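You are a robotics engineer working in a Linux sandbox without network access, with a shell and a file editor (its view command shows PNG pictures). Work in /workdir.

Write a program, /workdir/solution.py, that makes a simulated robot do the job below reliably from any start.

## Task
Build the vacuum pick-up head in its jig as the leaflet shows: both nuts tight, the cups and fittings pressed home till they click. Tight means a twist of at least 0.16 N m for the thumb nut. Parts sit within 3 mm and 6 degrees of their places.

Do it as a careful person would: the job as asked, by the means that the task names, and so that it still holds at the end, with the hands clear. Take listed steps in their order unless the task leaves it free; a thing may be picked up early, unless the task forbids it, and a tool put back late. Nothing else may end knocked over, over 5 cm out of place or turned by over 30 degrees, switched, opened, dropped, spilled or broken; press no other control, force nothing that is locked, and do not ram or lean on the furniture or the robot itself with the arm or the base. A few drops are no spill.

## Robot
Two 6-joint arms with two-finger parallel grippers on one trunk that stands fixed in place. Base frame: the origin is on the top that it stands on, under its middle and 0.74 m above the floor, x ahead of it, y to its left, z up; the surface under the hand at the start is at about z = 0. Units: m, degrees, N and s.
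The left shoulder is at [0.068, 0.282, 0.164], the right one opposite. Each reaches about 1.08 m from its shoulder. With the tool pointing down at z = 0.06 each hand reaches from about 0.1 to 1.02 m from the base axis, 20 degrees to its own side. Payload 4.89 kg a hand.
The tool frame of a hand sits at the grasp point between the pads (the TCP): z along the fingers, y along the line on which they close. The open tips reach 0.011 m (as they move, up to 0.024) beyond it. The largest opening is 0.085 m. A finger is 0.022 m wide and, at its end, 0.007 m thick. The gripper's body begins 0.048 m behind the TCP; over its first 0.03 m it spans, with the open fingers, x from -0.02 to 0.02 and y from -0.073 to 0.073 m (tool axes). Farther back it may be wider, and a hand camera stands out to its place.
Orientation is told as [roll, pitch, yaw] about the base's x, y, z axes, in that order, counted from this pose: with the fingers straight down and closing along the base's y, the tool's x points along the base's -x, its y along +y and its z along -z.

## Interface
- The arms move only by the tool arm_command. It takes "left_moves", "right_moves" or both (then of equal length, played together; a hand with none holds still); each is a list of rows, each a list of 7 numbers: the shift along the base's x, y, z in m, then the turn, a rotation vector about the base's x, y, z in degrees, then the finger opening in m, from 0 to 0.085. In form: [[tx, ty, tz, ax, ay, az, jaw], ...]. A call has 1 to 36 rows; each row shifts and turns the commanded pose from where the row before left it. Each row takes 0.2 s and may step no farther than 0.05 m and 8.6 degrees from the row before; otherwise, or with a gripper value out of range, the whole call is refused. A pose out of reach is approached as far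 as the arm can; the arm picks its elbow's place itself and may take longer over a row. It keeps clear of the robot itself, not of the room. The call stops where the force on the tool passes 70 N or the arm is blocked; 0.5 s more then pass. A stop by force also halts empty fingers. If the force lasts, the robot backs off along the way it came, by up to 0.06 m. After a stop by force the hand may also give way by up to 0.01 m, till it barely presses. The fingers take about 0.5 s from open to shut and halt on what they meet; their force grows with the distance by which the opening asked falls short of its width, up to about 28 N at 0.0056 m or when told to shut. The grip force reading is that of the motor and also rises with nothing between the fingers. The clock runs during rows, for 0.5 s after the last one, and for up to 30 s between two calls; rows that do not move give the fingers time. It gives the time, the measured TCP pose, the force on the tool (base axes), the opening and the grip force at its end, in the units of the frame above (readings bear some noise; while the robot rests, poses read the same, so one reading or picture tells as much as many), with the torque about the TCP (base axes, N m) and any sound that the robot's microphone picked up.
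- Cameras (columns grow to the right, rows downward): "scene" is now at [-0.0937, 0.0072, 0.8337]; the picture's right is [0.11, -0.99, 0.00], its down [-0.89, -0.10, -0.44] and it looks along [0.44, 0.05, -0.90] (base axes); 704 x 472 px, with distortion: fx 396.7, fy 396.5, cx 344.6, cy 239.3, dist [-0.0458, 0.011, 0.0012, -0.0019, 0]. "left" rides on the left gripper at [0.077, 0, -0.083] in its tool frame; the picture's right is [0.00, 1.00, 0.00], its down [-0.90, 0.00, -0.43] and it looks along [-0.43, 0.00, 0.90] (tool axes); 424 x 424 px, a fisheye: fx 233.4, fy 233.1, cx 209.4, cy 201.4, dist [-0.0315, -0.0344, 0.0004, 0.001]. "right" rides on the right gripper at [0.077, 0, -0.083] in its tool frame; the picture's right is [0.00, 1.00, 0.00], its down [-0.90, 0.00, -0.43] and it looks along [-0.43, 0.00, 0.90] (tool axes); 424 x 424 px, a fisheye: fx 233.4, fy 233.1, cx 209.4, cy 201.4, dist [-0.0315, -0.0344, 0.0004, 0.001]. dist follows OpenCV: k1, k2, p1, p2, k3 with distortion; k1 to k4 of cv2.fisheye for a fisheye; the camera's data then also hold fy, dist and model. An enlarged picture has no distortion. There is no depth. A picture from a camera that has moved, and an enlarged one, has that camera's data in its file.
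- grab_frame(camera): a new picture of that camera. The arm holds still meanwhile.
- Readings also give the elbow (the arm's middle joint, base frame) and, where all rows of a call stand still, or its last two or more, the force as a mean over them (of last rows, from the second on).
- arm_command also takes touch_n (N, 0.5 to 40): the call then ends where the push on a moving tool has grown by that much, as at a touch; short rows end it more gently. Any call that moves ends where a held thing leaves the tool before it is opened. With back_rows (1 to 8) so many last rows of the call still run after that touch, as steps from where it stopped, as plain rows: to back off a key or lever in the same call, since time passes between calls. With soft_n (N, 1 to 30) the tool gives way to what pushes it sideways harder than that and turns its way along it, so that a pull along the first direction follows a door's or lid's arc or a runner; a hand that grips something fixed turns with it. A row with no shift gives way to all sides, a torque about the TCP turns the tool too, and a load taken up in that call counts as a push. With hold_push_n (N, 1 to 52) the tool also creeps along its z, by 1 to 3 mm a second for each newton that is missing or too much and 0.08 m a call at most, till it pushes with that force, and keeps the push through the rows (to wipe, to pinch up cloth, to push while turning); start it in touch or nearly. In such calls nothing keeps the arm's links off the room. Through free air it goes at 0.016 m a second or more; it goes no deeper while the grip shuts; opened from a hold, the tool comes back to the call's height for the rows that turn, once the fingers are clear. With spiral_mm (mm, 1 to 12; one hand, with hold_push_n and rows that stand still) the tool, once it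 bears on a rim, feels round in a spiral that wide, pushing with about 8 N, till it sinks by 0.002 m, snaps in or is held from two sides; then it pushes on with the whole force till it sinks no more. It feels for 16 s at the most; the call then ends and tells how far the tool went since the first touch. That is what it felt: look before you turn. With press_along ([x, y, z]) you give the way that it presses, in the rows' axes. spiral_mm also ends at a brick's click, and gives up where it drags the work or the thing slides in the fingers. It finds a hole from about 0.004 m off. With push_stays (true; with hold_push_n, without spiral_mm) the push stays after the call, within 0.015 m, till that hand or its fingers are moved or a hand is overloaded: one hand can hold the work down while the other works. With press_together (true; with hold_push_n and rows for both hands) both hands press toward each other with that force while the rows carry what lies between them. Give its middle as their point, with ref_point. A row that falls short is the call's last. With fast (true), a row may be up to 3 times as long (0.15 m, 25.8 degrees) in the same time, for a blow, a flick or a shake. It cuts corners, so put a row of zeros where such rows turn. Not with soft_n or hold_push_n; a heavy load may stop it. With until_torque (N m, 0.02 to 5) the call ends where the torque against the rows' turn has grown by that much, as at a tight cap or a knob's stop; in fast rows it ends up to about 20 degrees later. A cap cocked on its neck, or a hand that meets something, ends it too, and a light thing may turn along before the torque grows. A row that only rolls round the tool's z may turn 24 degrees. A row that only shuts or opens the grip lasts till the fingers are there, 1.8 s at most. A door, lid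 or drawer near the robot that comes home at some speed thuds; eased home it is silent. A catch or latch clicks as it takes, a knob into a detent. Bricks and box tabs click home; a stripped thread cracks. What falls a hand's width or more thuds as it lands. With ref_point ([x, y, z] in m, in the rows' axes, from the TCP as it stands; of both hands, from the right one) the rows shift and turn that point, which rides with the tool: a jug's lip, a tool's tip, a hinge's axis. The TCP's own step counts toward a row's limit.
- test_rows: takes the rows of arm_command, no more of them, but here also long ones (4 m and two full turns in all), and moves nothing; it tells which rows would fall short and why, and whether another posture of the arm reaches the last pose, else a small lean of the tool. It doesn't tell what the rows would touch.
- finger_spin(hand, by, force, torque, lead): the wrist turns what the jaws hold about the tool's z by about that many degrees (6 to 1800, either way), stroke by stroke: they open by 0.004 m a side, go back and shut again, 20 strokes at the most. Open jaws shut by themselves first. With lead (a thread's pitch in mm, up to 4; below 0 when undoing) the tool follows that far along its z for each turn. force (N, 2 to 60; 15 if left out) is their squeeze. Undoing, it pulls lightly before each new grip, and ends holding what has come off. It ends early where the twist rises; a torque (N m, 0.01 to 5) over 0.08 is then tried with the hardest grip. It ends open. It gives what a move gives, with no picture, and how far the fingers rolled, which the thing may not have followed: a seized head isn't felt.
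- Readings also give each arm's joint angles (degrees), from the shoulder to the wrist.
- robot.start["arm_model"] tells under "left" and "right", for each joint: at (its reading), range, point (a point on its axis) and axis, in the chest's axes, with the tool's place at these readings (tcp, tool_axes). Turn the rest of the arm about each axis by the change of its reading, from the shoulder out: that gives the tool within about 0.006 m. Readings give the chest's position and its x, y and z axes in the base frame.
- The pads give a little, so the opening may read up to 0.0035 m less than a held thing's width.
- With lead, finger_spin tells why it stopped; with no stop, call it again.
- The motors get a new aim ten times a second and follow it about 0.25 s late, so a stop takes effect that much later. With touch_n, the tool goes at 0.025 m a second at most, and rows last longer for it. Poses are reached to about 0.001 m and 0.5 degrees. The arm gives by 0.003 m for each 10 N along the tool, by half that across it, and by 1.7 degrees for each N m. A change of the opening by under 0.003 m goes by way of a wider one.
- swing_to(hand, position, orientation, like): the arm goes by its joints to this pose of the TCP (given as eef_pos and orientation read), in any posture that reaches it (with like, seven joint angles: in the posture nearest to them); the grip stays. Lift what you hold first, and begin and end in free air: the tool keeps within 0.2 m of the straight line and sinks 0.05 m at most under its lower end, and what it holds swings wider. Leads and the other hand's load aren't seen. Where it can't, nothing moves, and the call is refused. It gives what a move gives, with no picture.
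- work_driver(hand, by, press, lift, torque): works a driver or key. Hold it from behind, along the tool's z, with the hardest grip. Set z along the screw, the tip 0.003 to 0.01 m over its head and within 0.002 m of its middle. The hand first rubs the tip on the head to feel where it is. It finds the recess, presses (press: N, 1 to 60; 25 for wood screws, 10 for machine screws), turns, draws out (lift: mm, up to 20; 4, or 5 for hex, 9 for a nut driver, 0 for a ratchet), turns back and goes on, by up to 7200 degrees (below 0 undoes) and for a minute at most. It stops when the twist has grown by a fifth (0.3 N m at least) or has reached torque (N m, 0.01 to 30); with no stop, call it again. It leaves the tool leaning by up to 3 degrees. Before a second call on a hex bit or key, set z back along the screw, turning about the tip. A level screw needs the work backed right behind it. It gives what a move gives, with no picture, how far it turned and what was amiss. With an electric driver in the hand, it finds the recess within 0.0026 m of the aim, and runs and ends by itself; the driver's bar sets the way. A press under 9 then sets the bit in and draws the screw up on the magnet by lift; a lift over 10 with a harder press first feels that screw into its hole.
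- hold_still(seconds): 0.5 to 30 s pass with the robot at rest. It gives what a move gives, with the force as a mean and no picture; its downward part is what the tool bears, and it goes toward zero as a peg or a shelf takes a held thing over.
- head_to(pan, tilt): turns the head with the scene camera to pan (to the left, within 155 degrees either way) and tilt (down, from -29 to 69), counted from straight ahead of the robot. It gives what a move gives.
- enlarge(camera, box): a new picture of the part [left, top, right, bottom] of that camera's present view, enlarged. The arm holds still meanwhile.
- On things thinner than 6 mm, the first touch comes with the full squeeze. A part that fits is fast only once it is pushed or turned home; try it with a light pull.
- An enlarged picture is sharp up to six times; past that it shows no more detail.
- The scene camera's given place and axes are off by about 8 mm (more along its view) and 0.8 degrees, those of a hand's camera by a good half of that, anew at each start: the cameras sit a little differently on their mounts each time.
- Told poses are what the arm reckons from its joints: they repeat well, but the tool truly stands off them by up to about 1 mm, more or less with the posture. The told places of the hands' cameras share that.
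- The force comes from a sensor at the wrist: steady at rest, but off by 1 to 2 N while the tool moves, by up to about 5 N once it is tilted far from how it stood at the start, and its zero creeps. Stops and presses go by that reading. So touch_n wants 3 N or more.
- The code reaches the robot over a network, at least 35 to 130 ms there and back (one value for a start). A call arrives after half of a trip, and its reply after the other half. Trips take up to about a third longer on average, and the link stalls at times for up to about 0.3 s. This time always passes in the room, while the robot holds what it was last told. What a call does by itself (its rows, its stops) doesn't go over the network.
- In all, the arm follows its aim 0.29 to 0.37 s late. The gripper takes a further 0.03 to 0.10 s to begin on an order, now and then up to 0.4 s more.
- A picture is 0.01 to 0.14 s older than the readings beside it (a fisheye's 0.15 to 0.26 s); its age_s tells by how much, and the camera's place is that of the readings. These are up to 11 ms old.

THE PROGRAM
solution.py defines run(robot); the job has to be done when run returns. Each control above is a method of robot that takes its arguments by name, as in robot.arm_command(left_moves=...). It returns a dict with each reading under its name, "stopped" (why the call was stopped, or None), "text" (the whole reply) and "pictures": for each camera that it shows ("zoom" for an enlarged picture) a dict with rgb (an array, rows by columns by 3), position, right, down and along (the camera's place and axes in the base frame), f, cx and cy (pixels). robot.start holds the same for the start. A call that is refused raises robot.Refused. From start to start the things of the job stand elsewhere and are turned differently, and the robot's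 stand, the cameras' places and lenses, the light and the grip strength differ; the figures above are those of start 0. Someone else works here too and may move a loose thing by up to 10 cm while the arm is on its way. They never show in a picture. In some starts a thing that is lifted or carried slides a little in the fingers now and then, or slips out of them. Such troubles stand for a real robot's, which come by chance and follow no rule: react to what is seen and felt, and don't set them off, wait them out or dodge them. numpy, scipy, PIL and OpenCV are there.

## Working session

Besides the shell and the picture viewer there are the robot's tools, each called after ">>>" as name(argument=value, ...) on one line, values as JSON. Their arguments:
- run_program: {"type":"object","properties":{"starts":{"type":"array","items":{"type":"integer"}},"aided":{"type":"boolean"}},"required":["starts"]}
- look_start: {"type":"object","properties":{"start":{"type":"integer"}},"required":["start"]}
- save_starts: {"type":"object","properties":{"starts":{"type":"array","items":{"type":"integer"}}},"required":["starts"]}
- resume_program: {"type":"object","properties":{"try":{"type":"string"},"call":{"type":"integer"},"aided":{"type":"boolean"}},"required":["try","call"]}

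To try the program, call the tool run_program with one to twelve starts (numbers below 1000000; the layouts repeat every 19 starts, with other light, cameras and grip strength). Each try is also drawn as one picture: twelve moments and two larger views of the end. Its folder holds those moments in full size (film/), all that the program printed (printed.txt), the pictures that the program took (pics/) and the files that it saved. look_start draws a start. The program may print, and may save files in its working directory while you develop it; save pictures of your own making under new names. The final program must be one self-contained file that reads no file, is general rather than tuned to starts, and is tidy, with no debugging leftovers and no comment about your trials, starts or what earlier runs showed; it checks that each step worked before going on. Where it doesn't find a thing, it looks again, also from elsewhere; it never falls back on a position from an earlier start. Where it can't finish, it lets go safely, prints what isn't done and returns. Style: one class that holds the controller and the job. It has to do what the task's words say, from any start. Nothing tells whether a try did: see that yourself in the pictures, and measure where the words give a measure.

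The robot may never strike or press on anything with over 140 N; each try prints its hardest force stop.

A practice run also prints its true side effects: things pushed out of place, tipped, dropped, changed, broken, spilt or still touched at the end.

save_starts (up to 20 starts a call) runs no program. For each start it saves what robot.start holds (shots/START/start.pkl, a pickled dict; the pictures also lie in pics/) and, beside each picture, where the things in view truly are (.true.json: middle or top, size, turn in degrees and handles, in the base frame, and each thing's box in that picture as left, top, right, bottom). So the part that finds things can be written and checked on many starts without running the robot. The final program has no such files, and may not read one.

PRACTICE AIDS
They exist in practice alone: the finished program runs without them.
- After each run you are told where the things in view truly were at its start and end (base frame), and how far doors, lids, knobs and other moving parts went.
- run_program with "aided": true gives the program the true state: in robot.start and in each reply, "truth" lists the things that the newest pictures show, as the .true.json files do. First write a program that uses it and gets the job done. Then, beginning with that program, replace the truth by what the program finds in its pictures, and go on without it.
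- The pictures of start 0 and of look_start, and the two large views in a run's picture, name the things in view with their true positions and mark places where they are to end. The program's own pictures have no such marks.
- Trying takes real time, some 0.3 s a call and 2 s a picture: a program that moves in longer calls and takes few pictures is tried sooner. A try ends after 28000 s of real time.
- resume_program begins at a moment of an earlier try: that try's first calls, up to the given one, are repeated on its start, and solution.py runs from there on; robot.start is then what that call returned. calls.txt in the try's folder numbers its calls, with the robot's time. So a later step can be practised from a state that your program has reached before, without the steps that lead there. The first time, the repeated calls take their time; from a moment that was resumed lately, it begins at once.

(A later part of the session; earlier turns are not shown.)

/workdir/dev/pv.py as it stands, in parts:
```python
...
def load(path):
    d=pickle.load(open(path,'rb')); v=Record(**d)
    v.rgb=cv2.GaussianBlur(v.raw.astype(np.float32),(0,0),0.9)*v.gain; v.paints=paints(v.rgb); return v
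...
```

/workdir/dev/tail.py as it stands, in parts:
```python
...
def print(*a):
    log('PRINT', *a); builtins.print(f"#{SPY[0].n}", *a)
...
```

```bash
cd /workdir; sed -n 1160,1513p main.py
```

```text
    def plan_grasp(self, kind, pose):
        """The best way to grip a round part that has room for the fingers and is in reach."""
        place = pose[:3, 3]
        distance, direction = self.nearest_column(place)
        wish, weight = (direction, 1) if distance < 0.19 else (0, 0.1)
        obstacles = self.obstacles()
        obstacles = [box for box, far in zip(obstacles, gaps(place[None], obstacles)) if far < 0.16]
        for grasps in (seating_grasps, turning_grasps, shifting_grasps):
            plans = []
            for plan in grasps(kind, pose):
                if carried(plan.tool, finger_points(plan.width))[:, 2].min() < 0.0008 or self.is_blocked(plan):
                    continue
                shut = gap(carried(plan.tool, finger_points(min(plan.width, ROUND[kind].width))), obstacles)
                for play in (0.012, 0.005):
                    plan.opening = max(plan.width + play, 2 * ROUND[kind].radius + 0.003)
                    room = min(shut, self.room(plan.tool, plan.opening, obstacles))
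                    if room > 0.002:
                        break
                plan.yaw, plan.pitch, _ = tool_angles(plan.tool)
                plan.cost += weight * abs(wrapped(plan.yaw - wish)) - 40000 * min(room, 0.003) - 2000 * play
                plans += [plan] * int(room > 0.0004)
            first = self.hand_for(place)
            for hand in (first, OTHER[first]) if plans else ():
                if not 0.2 < span(place, self.foot[hand]) < 0.95:
                    continue
                self.use(hand)
                best = {}
                for plan in sorted(plans, key=lambda plan: plan.cost):
                    if abs(wrapped(plan.yaw - self.arm_bearing(place))) < 168:
                        best.setdefault((round(plan.yaw), round(plan.pitch)), plan)
                for plan in list(best.values())[:30]:
                    self.jaw[hand] = plan.opening
                    nearer = rigid(place=0.003 * heading(direction)) @ plan.tool
                    if self.reachable([nearer, raised(nearer, 0.012)], self.headroom() + 0.03):
                        return plan
        self.blocked = []
        raise Setback("there is no way to grip it")

    def grip(self, kind, pose, plan):
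        """Comes down round a thing and closes on it."""
        self.move(lifted(plan.tool, self.pose()[2, 3] - plan.tool[2, 3] - 0.003))
        if self.feel_to(plan.tool, 6) > 0.002:
            self.blocked.append(plan.tool)
            raise Setback("the fingers met something on their way down")
        self.set_jaw(0)
        if self.opening() < 0.003 or (plan.final and not -0.004 < self.opening() - plan.width < 0.003):
            raise Setback("the fingers did not close on it")
        inverse = np.linalg.inv(plan.tool)
        miss = carried(inverse, self.pose()[:3, 3]) * (1, 0, 1)
        self.held = Record(kind=kind, pose=rigid(place=-miss) @ inverse @ pose, plan=plan)

    def lift(self):
        """Lifts the held thing, slowly at first, till it passes over the rest."""
        here = self.pose()
        rise = self.headroom() - min(carried(pose, corners(low, high))[:, 2].min()
                                     for pose, low, high in boxes_of(self.held.kind, self.held_pose()))
        if rise > 0.002:
            self.move(raised(here, 0.012), step=0.006)
            self.move(lifted(raised(here, 0.012), max(0, rise - 0.012)))

    def release(self, play=0.005):
        if self.held:
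            self.astray, self.held = self.held_pose()[:3, 3], None
        self.set_jaw(self.opening() + play)
        self.move(raised(self.pose(), 0.045), step=0.015)

    def free_spot(self):
        """The tool's pose that sets the held round part on open table, with room to take it up again."""
        kind, rest, obstacles = self.held.kind, self.held.plan.rest, self.obstacles()
        spots = [spot for spot in grid(np.arange(0.30, 0.47, 0.02), np.arange(-0.46, 0.47, 0.04), [0.005])
                 if 0.43 < span(spot, self.foot[self.hand]) < 0.75 and gap(spot[None], obstacles) > 0.06]
        turns = (0, 20, -20, 40, -40, 60, -60, 90, -90, 120, -120)
        for spot, turn in product(sorted(spots, key=lambda spot: span(spot, self.pose()[:3, 3])), turns):
            tool = rigid(tool_axes(self.arm_bearing(spot) + turn, rest))
            part = tool @ self.held.pose
            surface = rims(kind, part)
            tool[:3, 3] = *(spot - surface.mean(0))[:2], -surface[:, 2].min()
            again = grasp_pose(spot, bearing(-part[:3, 2]), PITCH_RANGE[0], 0.02) if lean(part) > 30 else tool
            if (abs(wrapped(tool_angles(again)[0] - self.arm_bearing(spot))) < 150
                    and min(self.room(pose, 0.04, obstacles) for pose in (tool, again)) > 0.015
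                    and self.reachable([raised(tool, 0.06), tool, again], self.headroom() + 0.06)):
                return tool
        raise Setback("there is no free spot to set it down")

    def first_spot(self):
        """The tool's pose that lays the held long thing where it lay at first, as flat as the grip allows."""
        kind, origin = self.held.kind, self.origin[self.held.kind]
        tools = [self.tool_for(origin @ level((0, 0, 0), turn)) for turn in (0, 180)]
        yaw, pitch, roll = min(map(tool_angles, tools), key=lambda angles: abs(wrapped(angles[0] - self.lengthwise(origin))))
        tool = rigid(tool_axes(yaw, pitch, np.clip(roll, -25, 25)))
        now, then = (carried(pose, grid([0], *LONG[kind].section)) for pose in (tool @ self.held.pose, origin))
        tool[:3, 3] = *(then - now).mean(0)[:2], then[:, 2].min() - now[:, 2].min()
        return tool

    def set_down(self):
        """Sets the held thing down: a round part on open table, a long one where it came from."""
        self.lift()
        kind = self.held.kind
        tool = self.free_spot() if kind in ROUND else self.first_spot()
        self.go(raised(tool, 0.025), max(self.pose()[2, 3], self.headroom() + 0.06), step=0.025)
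        if self.feel_to(raised(tool, 0.004), 4) < 0.002 and not self.now["stopped"]:
            self.feel_to(raised(tool, -0.004), 4, step=0.001)
        if kind in LONG:
            self.seen[kind] = [level(self.held_pose()[:3, 3], bearing(self.held_pose()[:3, 0]))]
        self.release(0.010 if kind in ROUND else 0.025)

    def get_clear(self):
        """Empties the working hand and draws it back from the work."""
        if self.held:
            self.set_down()
        if self.hand and self.pose()[2, 3] < 0.11:
            if self.jaw[self.hand] == 0:
                self.set_jaw(self.opening() + 0.005)
            self.move(cleared(self.pose(), 0.125), step=0.02)

    def fetch_long(self, kind, pose, views):
        """Takes the manifold or the cover, as these views show it, by its long sides and lifts it."""
        self.go(lifted(self.plan_long(kind, pose).tool, max(0.055, self.headroom() - pose[2, 3])), self.pose()[2, 3])
        tilt = 3 * (lean(pose) > 0.01)
        pose, share = fit(views + [self.look_at(kind, pose, 0.012)], OUTLINES[kind], pose,
                          (0.003, 0.003, 0.003 * (len(views) > 1), tilt, tilt, 2), (0.003, 0.0015, 0.0007))
        if share < 0.55:
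            raise Setback("it is not where it was")
        if kind == "cover" and pose[:3, 0] @ self.manifold[:3, 0] < 0:
            pose = pose @ level((0, 0, 0), 180)
        plan = self.plan_long(kind, pose)
        self.grip(kind, pose, plan)
        self.origin.setdefault(kind, level(pose[:3, 3], bearing(pose[:3, 0])))
        self.lift()
        if not plan.final:
            raise Setback("it lay askew and has to be laid down anew")

    def fetch_round(self, kind):
        """Grips the next part of a kind, ready for its seat; one that has fallen over is stood up first."""
        part = ROUND[kind]
        for _ in range(6):
            astray = len(self.seen[kind]) < len(self.to_do(kind))
            pose = self.hunt(kind) if astray else self.seen[kind].pop(0)
            self.astray = pose[:3, 3]
            plan = self.plan_grasp(kind, pose)
            rise = rims(kind, pose)[:, 2].max() + 0.02 - carried(plan.tool, finger_points(plan.opening))[:, 2].min()
            self.go(lifted(plan.tool, rise), self.headroom() + 0.03)
            if not astray:
                view = self.look_at(kind, pose, 0.02)
                floor = 0.001 + BOARD_TOP * (part.foot > 0)
                found, score = matched(view, pose, kind, 0.012)
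                found, _ = fit([view], round_outline(kind, floor), found, (0.003, 0.003, 0, 0, 0, 0))
                _, share = fit([view], round_outline(kind, floor, whole=True), found, (1e-4, 1e-4, 0, 0, 0, 0), (0.0007,))
                shift = found[:3, 3] - pose[:3, 3]
                if score < 0.55 or share < 0.5 or np.linalg.norm(shift) > 0.009:
                    raise Setback("it is not where it was")
                if np.linalg.norm(shift) > 0.004:
                    self.seen[kind].insert(0, found)
                    continue
                pose, plan.tool = found, rigid(place=shift) @ plan.tool
            if plan.final:
                pose = pose @ level((0, 0, 0), tool_angles(np.linalg.inv(pose) @ plan.tool)[0])
            self.grip(kind, pose, plan)
            if plan.final:
                return
            self.set_down()
        raise Setback("it could not be stood up")

    def check_held(self, step):
        """Makes sure that the round part sits in the fingers as it was taken."""
        kind, pose = step[0], self.held_pose()
        view = self.look_at(kind, pose, 0.008)
        pose = view.tool @ self.held.pose
        found, share = fit([view], round_outline(kind, whole=True), pose, (0.002, 0.0005, 0, 0, 3, 0))
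        middle = (0, 0, np.mean(ROUND[kind].painted))
        if share < 0.45 or np.linalg.norm(carried(found, middle) - carried(pose, middle)) > 0.0015 or apart(found, pose)[1] > 5:
            self.shifts[step] += 1
            if self.shifts[step] <= 2:
                raise Setback("it has shifted in the fingers")

    # ------------------------------------------------------------ the job
    def lower_long(self, target, entry):
        """Carries the held manifold or cover over its place and lowers it till it is home."""
        kind = self.held.kind
        for _ in range(3):
            self.lift()
            self.go(self.tool_for(raised(target(), max(entry + 0.015, self.held_pose()[2, 3] - target()[2, 3]))),
                    self.pose()[2, 3], step=0.02)
            view = self.look_at(kind, self.held_pose(), 0.014)
            pose, share = fit([view], OUTLINES[kind], view.tool @ self.held.pose, (0.003, 0.0005, 0.002, 0.5, 4, 0.5),
                              (0.008, 0.003, 0.0015, 0.0007))
            if share < 0.55:
                raise Setback("it has shifted in the fingers")
            self.held.pose = np.linalg.inv(view.tool) @ pose
            if self.built:
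                self.track_manifold()
            self.settle(self.tool_for(target()), entry + np.array([0.006, 0.0045, 0.003]))
            if self.feel_to(self.tool_for(raised(target(), -0.002)), 10) < 0.005:
                return self.release(0.012)
        raise Setback("it does not go down into its place")

    def seat_manifold(self, step):
        if not self.calibrated:
            self.manifold, _ = self.approach("manifold")
            self.manifold[2, 3] = LONG["manifold"].height
            self.calibrate()
            self.seen["manifold"] = [self.manifold]
        if self.jig is None:
            self.measure_jig()
        nest = self.jig @ rigid(place=JIG_NEST)
        self.fetch_long("manifold", *self.approach("manifold"))
        self.lower_long(lambda: nest, 0.019)
        self.move(raised(self.pose(), 0.03))
        view = self.look_at("manifold", nest, 0.012)
        pose, share = fit([view], ring_outline, nest, (0.002, 0.002, 0.002, 0.5, 1, 1), (0.004, 0.002, 0.001, 0.0007))
        if share < 0.55 or np.any(np.greater(apart(pose, nest), (0.0025, 2))):
            raise Setback("it does not sit in the jig")
        self.manifold = nest
        self.track_manifold()
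        self.built.append(step)

    def seat_cover(self, step):
        self.fetch_long("cover", *self.approach("cover"))
        self.lower_long(lambda: self.seat(step), SEAT["cover"][0])
        self.move(raised(self.pose(), 0.05))
        if not self.sits(self.look_at("cover", self.seat(step), 0.012), step):
            raise Setback("it does not lie flat on the manifold")
        self.built.append(step)

    def depth(self):
        """The height of the held part's foot over the manifold."""
        return self.held_pose()[2, 3] - self.manifold[2, 3]

    def feel_for_hole(self, force):
        self.play(self.hand, [self.pose()] * 2, hold_push_n=force, spiral_mm=4, press_along=[0, 0, -1])

    def drop_in(self, step):
        """Lowers a buffer or a stem into its bore."""
        z = max(SEAT[step[0]][1] - 0.001, -0.006)
        self.feel_to(self.tool_for(self.seat(step, z)), 6)
        if self.depth() > -0.003:
            self.feel_for_hole(8)
        if self.depth() > -0.003:
            raise Setback("it does not go into its bore")
        self.release()

    def press_home(self, step):
        """Presses a fitting or a cup till it clicks; the closed fingers finish what the grip cannot."""
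        entry, home = SEAT[step[0]]
        self.clicked = False
        for force in (6, 14, 25):
            self.feel_to(self.tool_for(self.seat(step, home - 0.002 - 0.0003 * force)), force)
            if force == 14 and not self.clicked and self.depth() > entry - 0.002:
                self.feel_for_hole(16)
                if not self.clicked and self.depth() > entry - 0.001:
                    raise Setback("it does not go into its seat")
            if self.clicked and (force > 6 or self.depth() < home + 0.001):
                break
        self.release()
        if not self.clicked:
            top = grasp_pose(carried(self.seat(step), (0, 0, ROUND[step[0]].length)), bearing(self.manifold[:3, 1]), 0, 0)
            self.jaw[self.hand] = 0
            self.move(raised(top, 0.03))
            self.feel_to(raised(top, -0.014), 35, step=0.002)
            self.release(0.025)

    def tighten(self, step):
        """Runs a nut down its stud and tightens it."""
        home = self.tool_for(self.seat(step))
        self.feel_to(home, 4)
        self.held = None
        for _ in range(8):
            self.now = self.robot.finger_spin(hand=self.hand, by=720, lead=NUT_LEAD, torque=NUT_TORQUE)
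            self.jaw[self.hand] = self.opening()
            height = self.pose()[2, 3] - home[2, 3]
            if "torque asked" in str(self.now["stopped"]):
                if height < 0.004:
                    return self.release()
                self.now = self.robot.finger_spin(hand=self.hand, by=-360, lead=-NUT_LEAD)
                height = self.pose()[2, 3] - home[2, 3]
            self.move(raised(home, max(0, height)))
        raise Setback("it does not come tight")

    def seat_round(self, step):
        kind = step[0]
        entry = SEAT[kind][0]
        self.fetch_round(kind)
        entered = [other for other in self.to_do(kind)
                   if span(self.held_pose()[:3, 3], self.seat(other)[:3, 3]) < 0.003 and self.depth() < entry + 0.001]
        if entered:
            step = entered[0]
            turn = bearing(self.held_pose()[:3, 0]) - bearing(self.seat(step)[:3, 0])
            self.held.pose = self.held.pose @ level((0, 0, 0), -turn)
        else:
            self.lift()
            self.go(self.tool_for(self.seat(step, entry + 0.02)), self.pose()[2, 3], step=0.025)
            self.track_manifold()
            self.check_held(step)
            self.settle(self.tool_for(self.seat(step, entry)), (0.005, 0.003))
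        self.astray = self.seat(step)[:3, 3]
        {"buffer": self.drop_in, "stem": self.drop_in, "nut": self.tighten}.get(kind, self.press_home)(step)
        if not self.sits(self.look_at(kind, self.seat(step), 0.02), step):
            raise Setback("it does not sit as it should")
        self.built.append(step)

    def recover(self, step):
        """Empties the hand after a setback and checks on what that may have upset."""
        self.get_clear()
        if step[0] == "cover" and "cover" in self.origin and not self.seen["cover"]:
            pose, views = self.approach("cover")
            if self.sits(views[0], step):
                return self.built.append(step)
            self.fetch_long("cover", pose, views)
            self.set_down()
        if step[0] in ("buffer", "stem", "cover"):
            self.recount("buffer" if step[0] == "buffer" else "stem")

    def build(self):
        """Does the leaflet's steps in turn; one that fails is tried again."""
        tries, failed = Counter(), False
        while self.to_do() and tries[self.to_do()[0]] < PATIENCE:
            step = self.to_do()[0]
            tries[step] += 1
            try:
                if not self.seen:
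                    for hand in SIDE:
                        self.park(hand)
                    self.survey()
                if failed:
                    self.recover(step)
                    failed = False
                if step == (self.to_do() or [None])[0]:
                    {"manifold": self.seat_manifold, "cover": self.seat_cover}.get(step[0], self.seat_round)(step)
            except (Setback, self.robot.Refused, ValueError, cv2.error) as setback:
                print(f"{step[0]}: {setback}")
                failed = True

    def finish(self):
        """Leaves the hands empty and clear of the work, and tells what is not done."""
        try:
            self.get_clear()
        except (Setback, self.robot.Refused):
            if self.held:
                self.held = None
                self.feel_to(raised(self.pose(), -self.pose()[2, 3]), 5)
                self.set_jaw(self.opening() + 0.012)
        if self.hand:
            self.play(self.hand, self.path(self.hand, self.pose(), cleared(self.pose(), 0.22)))
        missing = ", ".join(f"{count} {kind}" for kind, count in Counter(step[0] for step in self.to_do()).items())
        print(f"Not in place: {missing}." if missing else "The pick-up head is built.")


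def run(robot):
    builder = HeadBuilder(robot)
    try:
        builder.build()
    finally:
        builder.finish()
```

```bash
cd /workdir; cat dev/tail.py; echo ------; cat dev/x5.py; echo -----; cat dev/t_plan.py; echo ----; cat dev/brief.py; cat dev/ed.py; cat mk.sh
```

```text
# ======== development harness ========
import pickle, time, traceback, builtins
np.set_printoptions(suppress=True, linewidth=200, precision=4)
LOG = open('log.txt', 'w')
SPY = [None]
def log(*a):
    builtins.print(*a, file=LOG, flush=True)
def print(*a):
    log('PRINT', *a); builtins.print(f"#{SPY[0].n}", *a)
def pv(T):
    return f"[{T[0,3]*1e3:.1f} {T[1,3]*1e3:.1f} {T[2,3]*1e3:.1f}] ypr{np.round(Rotation.from_matrix(T[:3,:3]).as_euler('ZYX',degrees=True),1)}"
class Spy:
    def __init__(s, r): s.r = r; s.start = r.start; s.Refused = r.Refused; s.n = 0; s.h = 'right'; s.keys = set(); s.truth = r.start.get('truth'); SPY[0] = s
    def __getattr__(s, name):
        def call(**kw):
            try:
                out = getattr(s.r, name)(**kw); s.n += 1
            except s.Refused as e:
                log('REFUSED', name, e); raise
            if out.get('truth'): s.truth = out['truth']
            if name in ('arm_command', 'finger_spin', 'hold_still'):
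                h = kw.get('hand') or ('left' if 'left_moves' in kw else 'right' if 'right_moves' in kw else getattr(s, 'h', 'right')); s.h = h
                rows = kw.get(h + '_moves', [[0] * 7])
                opts = {k: v for k, v in kw.items() if not k.endswith('_moves')}
                extra = [l for l in out['text'].split('\n') if not l.startswith(('t:', 'left_', 'right_', 'chest', 'head pan', 'stopped in', 'left joints', 'right joints', 'truth'))]
                log(f"#{s.n} t{out['t']} {name[:4]} {h[0]} n{len(rows)} j{rows[-1][6]*1e3:.0f} {opts or ''} -> {np.round(np.array(out[h+'_eef_pos'])*1e3,1).tolist()} {out[h+'_orientation']} F{out[h+'_ft_force']} M{out[h+'_moment']} w{out[h+'_grip_width']*1e3:.1f} g{out[h+'_grip_force']}", (out['stopped'] or '').replace('the force on the tool changed by as much as was asked; the commanded pose now lies on the row\'s line, as far along as the tool got','TOUCH'), *extra)
                new = set(out) - s.keys; s.keys |= new
                if new and s.n > 1: log('KEYS', {k: out[k] for k in new if k != 'truth'})
            elif name == 'test_rows':
                log(f"#{s.n} test", out['text'][:110])
            return out
        return call
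_fit, _matched, _pose_round, QUIET = fit, matched, pose_round, [0]
def fit(views, outline_of, pose, slack, *a, **k):
    out, share = _fit(views, outline_of, pose, slack, *a, **k)
    if QUIET[0]: return out, share
    d = np.linalg.inv(pose) @ out
    log(f"   fit v{[v.n for v in views]} {getattr(outline_of,'__name__','')} share {share:.2f} pose {pv(out)} delta {pv(d)}")
    for v in views:
        im = np.clip(v.rgb, 0, 255).astype(np.uint8)[:, :, ::-1].copy()
        m = find_edges(v, out, outline_of(v, out), 0.0007)
        if m:
            for p in project(v, carried(out, m.points)): cv2.circle(im, tuple(np.round(p * 8).astype(int)), 6, (0, 255, 0), -1, cv2.LINE_AA, 3)
        cv2.imwrite(f'f{v.n:04d}.jpg', im)
    return out, share
def matched(view, pose, kind, within):
    out = _matched(view, pose, kind, within)
    if view.camera != 'scene': log(f"   matched v{view.n} {kind} score {out[1]:.2f} shift {np.round((out[0][:3,3]-pose[:3,3])*1e3,1)}")
    return out
def pose_round(views, masks, kind, place):
    QUIET[0] = 1; t = time.process_time()
    try: out = _pose_round(views, masks, kind, place)
    finally: QUIET[0] = 0
    log(f"   pose_round v{[v.n for v in views]} {kind} near {np.round(place*1e3)} ->", pv(out) + f' lean {lean(out):.0f}' if out is not None else None, f'cpu {time.process_time()-t:.1f}')
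    return out
class Dev(HeadBuilder):
    def view_of(self, camera, picture):
        v = super().view_of(camera, picture); v.n = self.robot.n
        pickle.dump({**{k: x for k, x in vars(v).items() if k not in ('rgb', 'paints')}, 'raw': np.asarray(picture['rgb']), 'gain': self.gain[camera]}, open(f'v{v.n:04d}.pkl', 'wb'))
        return v
    def sits(self, view, step):
        r = super().sits(view, step)
        if step[0] == 'buffer':
            more = [round(float(sampled(view.paints["red"], project(view, carried(self.seat(step), circle((0, 0, z), radius)[0]))).mean()), 2) for z, radius in ((0.016, 0.003), (0.0215, 0.0095))]
        elif step[0] == 'cover': more = ''
        else: more = round(float(overlap(view, self.seat(step), step[0])[0, 0]), 2)
        log(f'   SITS v{view.n}', step, r, more); return r
    def plan_grasp(self, kind, pose):
        t = time.process_time(); p = super().plan_grasp(kind, pose)
        log(f'   PLAN {kind} at {pv(pose)}: {self.hand} yaw {p.yaw:.0f} pitch {p.pitch:.0f} rest {p.rest:.0f} final {p.final} open {p.opening*1e3:.1f} cost {p.cost:.0f} cpu {time.process_time()-t:.1f}'); return p
    def survey(self):
        super().survey(); log('   SURVEY', {k: len(v) for k, v in self.seen.items()})
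def _traced(name):
    def method(self, *a, **k):
        log(f'== {name}', *[x for x in a if isinstance(x, (str, tuple))])
        if name.startswith('seat_'):
            pickle.dump({k: v for k, v in vars(self).items() if k not in ('robot', 'now', 'lens')}, open(f's{self.robot.n:04d}.pkl', 'wb'))
        return getattr(HeadBuilder, name)(self, *a, **k)
    setattr(Dev, name, method)
for _n in 'seat_manifold seat_cover seat_round hunt recount get_clear set_down approach overview close_views head_views check_held feel_for_hole measure_jig calibrate'.split(): _traced(_n)
def run(robot):
    if 'RESUME' in globals():
        b = Dev.__new__(Dev); vars(b).update(pickle.load(open(RESUME, 'rb'))); b.robot = Spy(robot); b.now = robot.start
        b.lens = {c: b.robot.grab_frame(camera=c)['pictures'][c] for c in ('left', 'right', 'scene')}
        b.now = b.robot.hold_still(seconds=0.5)
    else: b = Dev(Spy(robot))
    try:
        try:
            experiment(b) if 'experiment' in globals() else b.build()
        finally:
            b.finish()
    except Exception:
        log(traceback.format_exc()); builtins.print(traceback.format_exc()[-600:])
------


# ---- practice only: lets things fall on purpose to exercise the recovery
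import os, re
START = int(re.search(r'start(\d+)', os.getcwd()).group(1))
RNG = np.random.default_rng(START + 1000)
DROP = {'manifold': 0.4, 'buffer': 0.2, 'stem': 0.3, 'cover': 0.5, 'nut': 0.5, 'fitting': 0.6, 'sensor': 0.7, 'silencer': 0.8, 'cup': 0.4}
_tried = set()
_go = Dev.go
def go(self, goal, floor, step=0.04):
    todo = self.to_do()
    if self.held and todo and todo[0] not in _tried:
        _tried.add(todo[0])
        if RNG.random() < DROP[self.held.kind]:
            poses = [self.pose()]
            for g in self.way(self.pose(), goal, floor): poses += self.path(self.hand, poses[-1], g, step)
            poses = poses[1:37]; rows = self.rows(self.hand, poses); k = int(len(rows) * RNG.random() ** 0.7)
            for r in rows[k:]: r[6] = min(0.085, self.opening() + 0.014)
            self.now = self.robot.arm_command(**{self.hand + '_moves': rows[:k + 2]})
            self.astray, kind, self.held = self.held_pose()[:3, 3], self.held.kind, None
            self.set_jaw(0)
            raise Setback(f"DROPPED at {np.round(self.astray * 1e3)}")
    _go(self, goal, floor, step)
Dev.go = go
PATIENCE = 5
def experiment(b):
    while b.to_do():
        b.build()
        if b.to_do():
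            step = b.to_do()[0]; print('GAVE UP', step)
            b.get_clear()
            for v in b.overview(b.astray): log('   TRUTH', v.n, [(t['name'], t['centre'], t['yaw'], t['tilt']) for t in b.robot.truth if step[0] in t['name']])
            if step[0] in ('manifold', 'cover'): return
            LEAFLET.remove(step)
-----
import sys; sys.path.insert(0,'/workdir/dev')
from pv import *
import main,time,glob
np.set_printoptions(suppress=True,linewidth=200,precision=1)
def mk(path):
    b=HeadBuilder.__new__(HeadBuilder); vars(b).update(pickle.load(open(path,'rb')))
    b.use=lambda h:setattr(b,'hand',h); b.reachable=lambda *a:True; return b
b=mk('/workdir/runs/019_start24/s0318.pkl')
for kind,z,ln in (('stem',0.007,97),('buffer',0.007,90),('buffer',0.0075,92),('buffer',0.0065,88),('cup',0.008,82),('nut',0.0107,90),('nut',0.015,180),('cup',0.023,180),('fitting',0.008,90),('sensor',0.009,90),('silencer',0.008,90),('fitting',0.029,180)):
    pose=level((0.35,0.15,z),20,ln); part=ROUND[kind]
    p=b.plan_grasp(kind,pose)
    x,_,zz=carried(np.linalg.inv(p.tool)@pose,[(0,0,h) for h in np.arange(*part.waist,0.001)]).T
    d=(tip_reach(part.width)-zz)[np.abs(x)<0.011]*1e3
    print(kind,'%.0f'%lean(pose),'yaw %.0f pitch %.0f rest %.0f'%(p.yaw,p.pitch,p.rest),p.final,'cost %.0f'%p.cost,'floor %.1f'%(carried(p.tool,finger_points(p.width))[:,2].min()*1e3),'depths',d[d>-1])
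----
import sys,re
# brief.py RUN [from [to]] : the recovery episodes only
L=open(f'/workdir/runs/{sys.argv[1]}/log.txt').read().split('\n')
lo=int(sys.argv[2]) if len(sys.argv)>2 else 0; hi=int(sys.argv[3]) if len(sys.argv)>3 else 9999
n=0; on=False
for l in L:
    m=re.match(r'#(\d+) ',l)
    if m: n=int(m.group(1))
    if l.startswith('PRINT'): on=True
    if on and lo<=n<=hi and (l.startswith(('PRINT','== set_down','== feel_for','== head','REFUSED','Trace')) or 'PLAN' in l or 'pose_round' in l):
        l=re.sub(r'ypr\[\s*(\S+)\s+(\S+)\s+\S+\s*\]',r'y\1',l); l=re.sub(r' cpu \S+','',l); l=re.sub(r'v\[(\d+),.*?\]',r'v\1',l)
        print(n,l.strip()[:150])
    if 'SITS' in l and 'True' in l and on and not rec: on=False; print(n,'   ok')
    if l.startswith('== recount'): rec=True
    if l.startswith('== seat_'): rec=False
class Ed:
    def __init__(s,p='/workdir/main.py'): s.p=p; s.s=open(p).read()
    def __call__(s,a,b,n=1):
        assert s.s.count(a)==n,(a,s.s.count(a))
        s.s=s.s.replace(a,b)
    def save(s): open(s.p,'w').write(s.s)
#!/bin/bash
cd /workdir; cat main.py dev/tail.py $@ > solution.py
```

```bash
cd /workdir; python3 dev/brief.py 020_start28 0 420 | head -50; echo; grep -n -A25 "^#21[0-9] " runs/020_start28/log.txt | head -90 | cut -c1-260
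```

```text
103 PRINT buffer: DROPPED at [225.  14.  54.]
118 pose_round v113 buffer near [211.  45.  20.] -> [210.3 39.7 34.0] y-107.4 lean 0
120 PLAN buffer at [210.3 39.7 34.0] y-107.4: right yaw -2 pitch 0 rest 0 final True open 26.0 cost -144
134    ok
218 PRINT buffer: there is no way to grip it
234 pose_round v227 buffer near [108. 326.  20.] -> [108.3 326.0 10.0] y70.6 lean 0
249 PLAN buffer at [108.3 326.0 10.0] y70.6: right yaw 116 pitch -15 rest -15 final True open 26.0 cost -79
253 PRINT buffer: the fingers met something on their way down
269 pose_round v262 buffer near [109. 325.  20.] -> [108.3 325.7 10.7] y43. lean 0
297 PLAN buffer at [108.3 325.7 10.7] y43.: right yaw 118 pitch -15 rest -15 final True open 26.0 cost -53
301 PRINT buffer: the fingers met something on their way down
317 pose_round v310 buffer near [108. 325.  20.] -> [108.3 325.8 10.3] y67.4 lean 0
364 PLAN buffer at [108.3 325.8 10.3] y67.4: right yaw 120 pitch -28 rest -28 final False open 19.0 cost 93
365 PRINT buffer: the right hand did not get to its goal (stopped in row 20 (right hand): the arm was blocked (arm near the robot's body); the commanded p
381 pose_round v374 buffer near [109. 326.  20.] -> [108.3 325.9 10.4] y48.3 lean 0
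448    ok
938    ok
985    ok
1082    ok
1189    ok
1258    ok
1576    ok
1683    ok

238:#210 test right hand would fall short: row 6, 7, 8 (row 6: the arm would meet the other arm; short by 0.042 m and 0.0 de
239:#211 test right hand would fall short: row 2, 3, 4 (row 2: the arm would meet the other arm; short by 0.042 m and 0.0 de
240:#212 test right hand would fall short: row 2, 3, 4 (row 2: the arm would meet the other arm; short by 0.025 m and 0.0 de
241:#213 test right hand would fall short: row 6, 7, 8 (row 6: the arm would meet the other arm; short by 0.034 m and 0.0 de
242:#214 test right hand would fall short: row 6, 7, 8 (row 6: the arm would meet the other arm; short by 0.042 m and 0.0 de
243:#215 test right hand would fall short: row 3, 4, 5 (row 3: the arm would meet the other arm; short by 0.065 m and 0.0 de
244:#216 test right hand would fall short: row 2, 3, 4 (row 2: the arm would meet the other arm; short by 0.045 m and 0.0 de
245:#217 test right hand would fall short: row 3, 4, 5 (row 3: the arm would meet the other arm; short by 0.065 m and 0.0 de
246:#218 test right hand would fall short: row 2, 3, 4 (row 2: the arm would meet the other arm; short by 0.059 m and 0.0 de
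247-PRINT buffer: there is no way to grip it
248-== get_clear
249:#219 t230.9 arm_ r n4 j26  -> [224.8, 15.0, 125.5] [-0.2, -0.1, 0.4] F[-0.2, -0.3, -0.2] M[0.06, -0.01, -0.03] w25.5 g0.1 
250-== recount buffer
251-#220 t233.1 arm_ r n7 j85  -> [224.8, 34.6, 133.9] [0.1, -0.1, 0.4] F[-0.2, -0.3, 0.4] M[0.05, -0.04, -0.01] w85.3 g0.0 
252-   SITS v221 ('buffer', -0.06, 0) True [1.0, 0.0]
253-   SITS v221 ('buffer', -0.02, 0) True [1.0, 0.0]
254-   SITS v221 ('buffer', 0.02, 0) True [1.0, 0.0]
255-   SITS v221 ('buffer', 0.06, 0) False [0.0, 0.0]
256-== seat_round ('buffer', 0.06, 0)
257-== hunt buffer
258-== overview
259-#222 test every row is in reach
260-#223 t238.5 arm_ r n22 j85  -> [145.2, 263.0, 219.1] [0.3, -0.1, 118.1] F[0.1, -1.0, -0.2] M[0.15, -0.01, -0.01] w85.3 g0.1 
261-   SITS v224 ('buffer', 0.06, 0) False [0.0, 0.0]
262-== close_views
263-#225 test every row is in reach
264-#226 t241.8 arm_ r n12 j85  -> [117.0, 310.0, 106.1] [0.0, 0.2, 117.2] F[-0.2, -0.8, -0.1] M[0.11, -0.02, -0.02] w85.3 g0.0 
265-#228 test right hand would fall short: row 4 (row 4: the arm would meet the other arm; short by 0.009 m and 0.0 degrees;
266-#229 test every row is in reach
267-#230 t246.7 arm_ r n19 j85  -> [88.1, 279.3, 106.4] [-0.4, -0.1, 67.2] F[0.1, -0.3, -0.1] M[0.05, -0.01, 0.0] w85.3 g0.2 
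268-#232 test right hand would fall short: row 5 (row 5: the arm would meet the other arm; short by 0.012 m and 0.0 degrees;
269-#233 test every row is in reach
270-#234 t252.8 arm_ r n25 j85  -> [157.6, 314.7, 106.4] [0.3, -0.1, 167.1] F[-0.2, -0.3, 0.1] M[0.06, -0.04, 0.02] w85.3 g0.1 
271-   fit v[227, 231, 235] board_outline share 0.77 pose [122.3 253.3 14.0] ypr[80.3  0.   0. ] delta [-2.4 0.5 0.0] ypr[0. 0. 0.]
272-   fit v[227, 231, 235] board_outline share 0.00 pose [199.0 -256.6 14.0] ypr[77.  0.  0.] delta [-0.0 0.0 0.0] ypr[0. 0. 0.]
273-   pose_round v[227, 231, 235] buffer near [108. 326.  20.] -> [108.3 326.0 10.0] ypr[70.6  0.   0. ] lean 0 cpu 1.6
274-#236 test right hand would fall short: row 4, 5, 6 (row 4: the arm would meet the other arm; short by 0.026 m and 0.0 de
```

```bash
cd /workdir; ls shots; ls runs/020_start28 | grep "^s0" | head -20; ls runs | awk -F_start '{print $2%19}' | sort -n | uniq -c | tr '\n' ';'; cat dev/pv.py
```

```text
0
1
10
11
12
13
14
15
16
17
18
2
3
4
5
6
7
8
9
s0011.pkl
s0059.pkl
s0076.pkl
s0093.pkl
s0107.pkl
s0135.pkl
s0221.pkl
s0256.pkl
s0304.pkl
s0368.pkl
s0431.pkl
s0449.pkl
s0467.pkl
s0486.pkl
s0510.pkl
s0603.pkl
s0675.pkl
s0747.pkl
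s0820.pkl
s0861.pkl
     12 0;      6 1;      4 2;      4 3;      6 4;      6 5;      3 6;      4 7;      3 8;      2 9;      3 10;      2 11;      1 12;      2 13;      1 14;      3 15;      1 16;      1 17;      1 18;import sys,pickle,cv2,numpy as np
sys.path.insert(0,'/workdir')
from main import *
def load(path):
    d=pickle.load(open(path,'rb')); v=Record(**d)
    v.rgb=cv2.GaussianBlur(v.raw.astype(np.float32),(0,0),0.9)*v.gain; v.paints=paints(v.rgb); return v
def bgr(v,gamma=1.0):
    return (255*np.clip(v.raw*v.gain/255,0,1)**gamma).astype(np.uint8)[:,:,::-1].copy()
def sheet(ims,out,cols,size):
    ims=[cv2.resize(i,(size,size),interpolation=cv2.INTER_AREA if size<i.shape[0] else cv2.INTER_CUBIC) for i in ims]
    while len(ims)%cols: ims.append(np.zeros_like(ims[0]))
    cv2.imwrite(out,np.vstack([np.hstack(ims[i:i+cols]) for i in range(0,len(ims),cols)]))
def label(im,t):
    cv2.putText(im,t,(3,14),cv2.FONT_HERSHEY_SIMPLEX,0.5,(0,255,255),1,cv2.LINE_AA); return im
if __name__=='__main__':
    run=sys.argv[1]; cols=int(sys.argv[2]); size=int(sys.argv[3])
    sheet([label(bgr(load(f'/workdir/runs/{run}/v{int(n):04d}.pkl'),0.7),n) for n in sys.argv[4:]],'/tmp/m.png',cols,size)
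```

```bash
cd /workdir; grep -n -B42 -A1 "^#210 " runs/020_start28/log.txt | cut -c1-150 | head -50; python3 dev/pv.py 020_start28 3 420 224 227 231;  ls runs/*_start9 -d runs/*_start10; grep -h "PRINT" runs/*_start9/log.txt runs/*_start10/log.txt | head
```

```text
196-#168 test right hand would fall short: row 5, 6, 7 (row 5: the arm would meet the other arm; short by 0.026 m and 0.0 de
197-#169 test right hand would fall short: row 4, 5, 6 (row 4: the arm would meet the other arm; short by 0.07 m and 0.0 deg
198-#170 test right hand would fall short: row 5, 6 (row 5: the arm would meet the robot's body; short by 0.047 m and 0.0 de
199-#171 test right hand would fall short: row 3, 4, 5 (row 3: the arm would meet the other arm; short by 0.034 m and 0.0 de
200-#172 test right hand would fall short: row 5, 6, 7 (row 5: the arm would meet the other arm; short by 0.037 m and 0.0 de
201-#173 test right hand would fall short: row 4, 5, 6 (row 4: the arm would meet the other arm; short by 0.058 m and 0.0 de
202-#174 test right hand would fall short: row 4, 5, 6 (row 4: the arm would meet the robot's body; short by 0.005 m and 0.0
203-#175 test right hand would fall short: row 5, 6, 7 (row 5: the arm would meet the other arm; short by 0.052 m and 0.0 de
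204-#176 test right hand would fall short: row 5, 6, 7 (row 5: the arm would meet the robot's body; short by 0.01 m and 0.0 
205-#177 test right hand would fall short: row 2, 3, 4 (row 2: the arm would meet the other arm; short by 0.042 m and 0.0 de
206-#178 test right hand would fall short: row 6, 7, 8 (row 6: the arm would meet the other arm; short by 0.042 m and 0.0 de
207-#179 test right hand would fall short: row 3, 4, 5 (row 3: the arm would meet the other arm; short by 0.057 m and 0.0 de
208-#180 test right hand would fall short: row 3, 4, 5 (row 3: the arm would meet the robot's body; short by 0.013 m and 0.0
209-#181 test right hand would fall short: row 6, 7, 8 (row 6: the arm would meet the other arm; short by 0.055 m and 0.0 de
210-#182 test right hand would fall short: row 6, 7, 8 (row 6: the arm would meet the robot's body; short by 0.017 m and 0.0
211-#183 test right hand would fall short: row 2, 3, 4 (row 2: the arm would meet the other arm; short by 0.037 m and 0.0 de
212-#184 test right hand would fall short: row 6, 7, 8 (row 6: the arm would meet the other arm; short by 0.034 m and 0.0 de
213-#185 test right hand would fall short: row 5, 6, 7 (row 5: the arm would meet the robot's body; short by 0.014 m and 0.0
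214-#186 test right hand would fall short: row 2, 3, 4 (row 2: the arm would meet the other arm; short by 0.035 m and 0.0 de
215-#187 test right hand would fall short: row 3, 4, 5 (row 3: the arm would meet the other arm; short by 0.038 m and 0.0 de
216-#188 test right hand would fall short: row 5, 6, 7 (row 5: the arm would meet the other arm; short by 0.092 m and 0.0 de
217-#189 test right hand would fall short: row 6, 7, 8 (row 6: the arm would meet the other arm; short by 0.038 m and 0.0 de
218-#190 test right hand would fall short: row 6, 7, 8 (row 6: the arm would meet the other arm; short by 0.035 m and 0.0 de
219-#191 test right hand would fall short: row 2, 3, 4 (row 2: the arm would meet the other arm; short by 0.045 m and 0.0 de
220-#192 test right hand would fall short: row 3, 4, 5 (row 3: the arm would meet the other arm; short by 0.056 m and 0.0 de
221-#193 test right hand would fall short: row 4, 5, 6 (row 4: the arm would meet the robot's body; short by 0.017 m and 0.0
222-#194 test right hand would fall short: row 5, 6, 7 (row 5: the arm would meet the robot's body; short by 0.02 m and 0.0 
223-#195 test right hand would fall short: row 4, 5, 6 (row 4: the arm would meet the other arm; short by 0.074 m and 0.0 de
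224-#196 test right hand would fall short: row 3, 4, 5 (row 3: the arm would meet the other arm; short by 0.028 m and 0.0 de
225-#197 test right hand would fall short: row 4, 5, 6 (row 4: the arm would meet the other arm; short by 0.029 m and 0.0 de
226-#198 test right hand would fall short: row 4, 5, 6 (row 4: the arm would meet the other arm; short by 0.026 m and 0.0 de
227-#199 test right hand would fall short: row 5, 6, 7 (row 5: the arm would meet the other arm; short by 0.037 m and 0.0 de
228-#200 test right hand would fall short: row 3, 4, 5 (row 3: the arm would meet the other arm; short by 0.022 m and 0.0 de
229-#201 test right hand would fall short: row 5, 6, 7 (row 5: the arm would meet the other arm; short by 0.025 m and 0.0 de
230-#202 test right hand would fall short: row 5, 6, 7 (row 5: the arm would meet the other arm; short by 0.026 m and 0.0 de
231-#203 test right hand would fall short: row 4, 5, 6 (row 4: the arm would meet the other arm; short by 0.029 m and 0.0 de
232-#204 test right hand would fall short: row 6, 7, 8 (row 6: the arm would meet the other arm; short by 0.043 m and 0.0 de
233-#205 test right hand would fall short: row 2, 3, 4 (row 2: the arm would meet the other arm; short by 0.037 m and 0.0 de
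234-#206 test right hand would fall short: row 3, 4, 5 (row 3: the arm would meet the other arm; short by 0.034 m and 0.0 de
235-#207 test right hand would fall short: row 2, 3, 4 (row 2: the arm would meet the other arm; short by 0.042 m and 0.0 de
236-#208 test right hand would fall short: row 2, 3, 4 (row 2: the arm would meet the other arm; short by 0.042 m and 0.0 de
237-#209 test right hand would fall short: row 3, 4, 5 (row 3: the arm would meet the other arm; short by 0.056 m and 0.0 de
238:#210 test right hand would fall short: row 6, 7, 8 (row 6: the arm would meet the other arm; short by 0.042 m and 0.0 de
239-#211 test right hand would fall short: row 2, 3, 4 (row 2: the arm would meet the other arm; short by 0.042 m and 0.0 de
runs/007_start10
runs/007_start9
runs/013_start10grep: runs/*_start9/log.txt: No such file or directory
```

View /tmp/m.png

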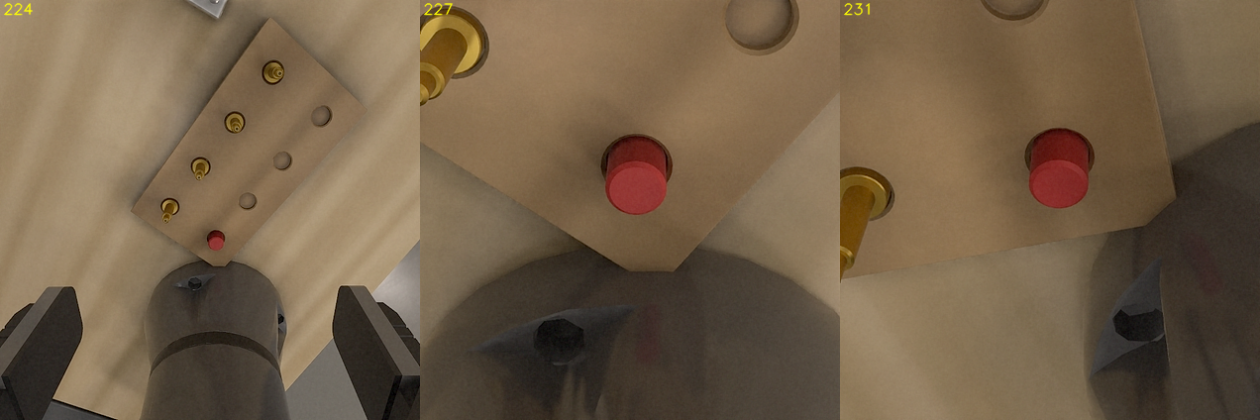

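```bash
cd /workdir; ls runs/007_start9 runs/013_start10 | grep -v "^[vf]0" | head -60; grep -n "PLAN buffer" runs/013_start10/log.txt runs/020_start29/log.txt runs/020_start28/log.txt | cut -c1-200; head -c 1500 runs/007_start9/printed.txt
```

```text
runs/007_start9:
calls.txt
film
film.png
pics
printed.txt
solution.py

runs/013_start10:
calls.txt
film
film.png
log.txt
pics
printed.txt
solution.py
strays.pkl
things.pkl
runs/020_start29/log.txt:62:   PLAN buffer at [126.5 283.3 10.0] ypr[101.8   0.    0. ]: right yaw 117 pitch 0 rest 0 final True open 26.0 cost -143 cpu 0.1
runs/020_start29/log.txt:213:   PLAN buffer at [120.1 329.0 10.0] ypr[92.6  0.   0. ]: right yaw 123 pitch -15 rest -15 final True open 26.0 cost -80 cpu 0.1
runs/020_start29/log.txt:267:   PLAN buffer at [120.2 329.1 9.9] ypr[-108.4    0.     0. ]: right yaw 132 pitch -15 rest -15 final True open 26.0 cost -46 cpu 0.2
runs/020_start29/log.txt:358:   PLAN buffer at [120.0 328.9 10.2] ypr[-113.4    0.     0. ]: right yaw 120 pitch -33 rest -33 final False open 19.0 cost 128 cpu 2.2
runs/020_start29/log.txt:419:   PLAN buffer at [120.1 328.7 10.0] ypr[152.1   0.    0. ]: right yaw 107 pitch -22 rest -22 final True open 26.0 cost -24 cpu 0.2
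runs/020_start29/log.txt:434:   PLAN buffer at [146.9 192.7 10.0] ypr[101.   0.   0.]: right yaw -4 pitch 0 rest 0 final True open 26.0 cost -144 cpu 0.2
runs/020_start29/log.txt:473:   PLAN buffer at [87.0 164.5 -0.0] ypr[-93.3   0.    0. ]: right yaw -123 pitch 0 rest 0 final True open 26.0 cost -139 cpu 0.1
runs/020_start29/log.txt:495:   PLAN buffer at [137.2 238.0 10.0] ypr[101.2   0.    0. ]: right yaw -4 pitch 0 rest 0 final True open 26.0 cost -144 cpu 0.2
runs/020_start28/log.txt:62:   PLAN buffer at [85.4 191.2 10.0] ypr[80.2  0.   0. ]: right yaw 5 pitch 0 rest 0 final True open 26.0 cost -143 cpu 0.2
runs/020_start28/log.txt:84:   PLAN buffer at [101.5 282.5 10.0] ypr[80.2  0.   0. ]: right yaw 110 pitch 0 rest 0 final True open 26.0 cost -141 cpu 0.1
runs/020_start28/log.txt:106:   PLAN buffer at [93.7 236.9 10.0] ypr[80.2  0.   0. ]: right yaw 95 pitch 0 rest 0 final True open 26.0 cost -139 cpu 0.1
runs/020_start28/log.txt:146:   PLAN buffer at [210.3 39.7 34.0] ypr[-107.4    0.     0. ]: right yaw -2 pitch 0 rest 0 final True open 26.0 cost -144 cpu 0.1
runs/020_start28/log.txt:288:   PLAN buffer at [108.3 326.0 10.0] ypr[70.6  0.   0. ]: right yaw 116 pitch -15 rest -15 final True open 26.0 cost -79 cpu 0.1
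runs/020_start28/log.txt:347:   PLAN buffer at [108.3 325.7 10.7] ypr[43.  0.  0.]: right yaw 118 pitch -15 rest -15 final True open 26.0 cost -53 cpu 0.2
runs/020_start28/log.txt:425:   PLAN buffer at [108.3 325.8 10.3] ypr[67.4  0.   0. ]: right yaw 120 pitch -28 rest -28 final False open 19.0 cost 93 cpu 1.7
runs/020_start28/log.txt:499:   PLAN buffer at [108.3 325.9 10.4] ypr[48.3  0.   0. ]: right yaw 120 pitch -28 rest -28 final False open 26.0 cost 76 cpu 1.7
 t 12.3 [-0.3918, 0.6717, 0.4484] [0.0, 0.3, 166.1] F [0.4, -0.1, -0.4] M [0.01, 0.06, 0.01] w 0.0852 0.0 q [-165.9, 3.0, 0.0, 71.8, 74.5, 90.0, 0.2]
 t 21.1 [-0.3929, -0.6701, 0.4488] [0.0, 0.0, -165.7] F [0.1, 0.1, -0.1] M [-0.01, 0.04, 0.0] w 0.0852 0.0 q [-166.1, 2.9, 0.0, 71.9, 74.8, 90.0, -0.4]
```

```bash
cd /workdir; python3 - <<'E'
import json,glob,pickle,numpy as np
for s in range(19):
    f=glob.glob(f'shots/{s}/pics/*scene.true.json')[0]
    t=json.load(open(f))
    st=pickle.load(open(f'shots/{s}/start.pkl','rb'))
    chest=np.array(st['chest position']); feet=[(chest+st['arm_model'][h]['point'][0])[:2] for h in ('left','right')]+[np.zeros(2)]
    if s==0: print(feet, type(t), (t if isinstance(t,list) else t['things'])[0])
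    things=t if isinstance(t,list) else t['things']
    out=[]
    for th in things:
        c=np.array(th.get('centre') or th.get('middle') or th.get('top'))
        d=[np.linalg.norm(c[:2]-f) for f in feet]; k=int(np.argmin(d))
        out.append((round(d[k]*1e3),'LRC'[k],th['name'][:14],np.round(c[:2]*1e3).astype(int).tolist()))
    print(s,len(things),sorted(out)[:3])
E
```

```text
[array([0.0599, 0.4201]), array([ 0.0599, -0.4199]), array([0., 0.])] <class 'dict'> {'name': 'vacuum manifold', 'centre': [0.435, 0.251, 0.021], 'size': [0.23, 0.058, 0.041], 'yaw': -72.0, 'tilt': 0, 'foot_top_z': [0.0, 0.041], 'box': [218, 168, 315, 205]}
0 16 [(169, 'C', 'stem buffer', [86, 146]), (169, 'R', 'suction cup', [197, -321]), (181, 'C', 'cup stem', [133, 123])]
1 16 [(143, 'L', 'cup stem', [162, 320]), (165, 'C', 'suction cup', [86, -141]), (172, 'C', 'air fitting', [130, -113])]
2 16 [(134, 'L', 'stem buffer', [189, 385]), (150, 'R', 'suction cup', [144, -296]), (166, 'L', 'stem buffer', [207, 342])]
3 16 [(149, 'C', 'suction cup', [69, -132]), (153, 'C', 'air fitting', [112, -104]), (190, 'R', 'suction cup', [143, -249])]
4 16 [(113, 'R', 'suction cup', [173, -412]), (134, 'R', 'suction cup', [183, -367]), (165, 'R', 'suction cup', [193, -322])]
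5 16 [(143, 'R', 'suction cup', [172, -331]), (179, 'R', 'suction cup', [177, -285]), (192, 'L', 'stem buffer', [250, 395])]
6 16 [(117, 'L', 'cup stem', [124, 322]), (136, 'R', 'vacuum sensor', [122, -299]), (163, 'L', 'cup stem', [147, 282])]
7 16 [(167, 'R', 'suction cup', [176, -300]), (178, 'C', 'stem buffer', [106, 143]), (191, 'L', 'stem buffer', [109, 235])]
8 16 [(149, 'R', 'suction cup', [159, -308]), (195, 'R', 'suction cup', [181, -267]), (197, 'L', 'stem buffer', [227, 315])]
9 16 [(142, 'R', 'suction cup', [157, -317]), (174, 'R', 'vacuum sensor', [208, -328]), (183, 'R', 'suction cup', [168, -272])]
10 16 [(109, 'L', 'stem buffer', [120, 329]), (118, 'C', 'suction cup', [109, -45]), (137, 'L', 'cup stem', [171, 339])]
11 16 [(166, 'C', 'suction cup', [88, -141]), (172, 'C', 'air fitting', [131, -111]), (184, 'L', 'stem buffer', [207, 310])]
12 16 [(131, 'R', 'suction cup', [139, -316]), (164, 'R', 'suction cup', [129, -271]), (200, 'R', 'air fitting', [180, -260])]
13 16 [(105, 'C', 'suction cup', [92, -51]), (138, 'C', 'suction cup', [99, -96]), (149, 'C', 'air fitting', [143, -42])]
14 16 [(135, 'R', 'suction cup', [89, -288]), (178, 'R', 'air fitting', [156, -270]), (180, 'R', 'suction cup', [109, -247])]
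15 16 [(150, 'L', 'cup stem', [151, 301]), (187, 'L', 'cup stem', [148, 255]), (189, 'C', 'stem buffer', [89, 167])]
16 16 [(135, 'R', 'suction cup', [169, -340]), (146, 'L', 'stem buffer', [199, 374]), (171, 'R', 'suction cup', [175, -294])]
17 16 [(119, 'L', 'stem buffer', [176, 394]), (149, 'L', 'stem buffer', [192, 351]), (164, 'L', 'cup stem', [224, 412])]
18 16 [(134, 'L', 'stem buffer', [190, 386]), (145, 'R', 'suction cup', [115, -286]), (158, 'L', 'stem buffer', [196, 340])]
```

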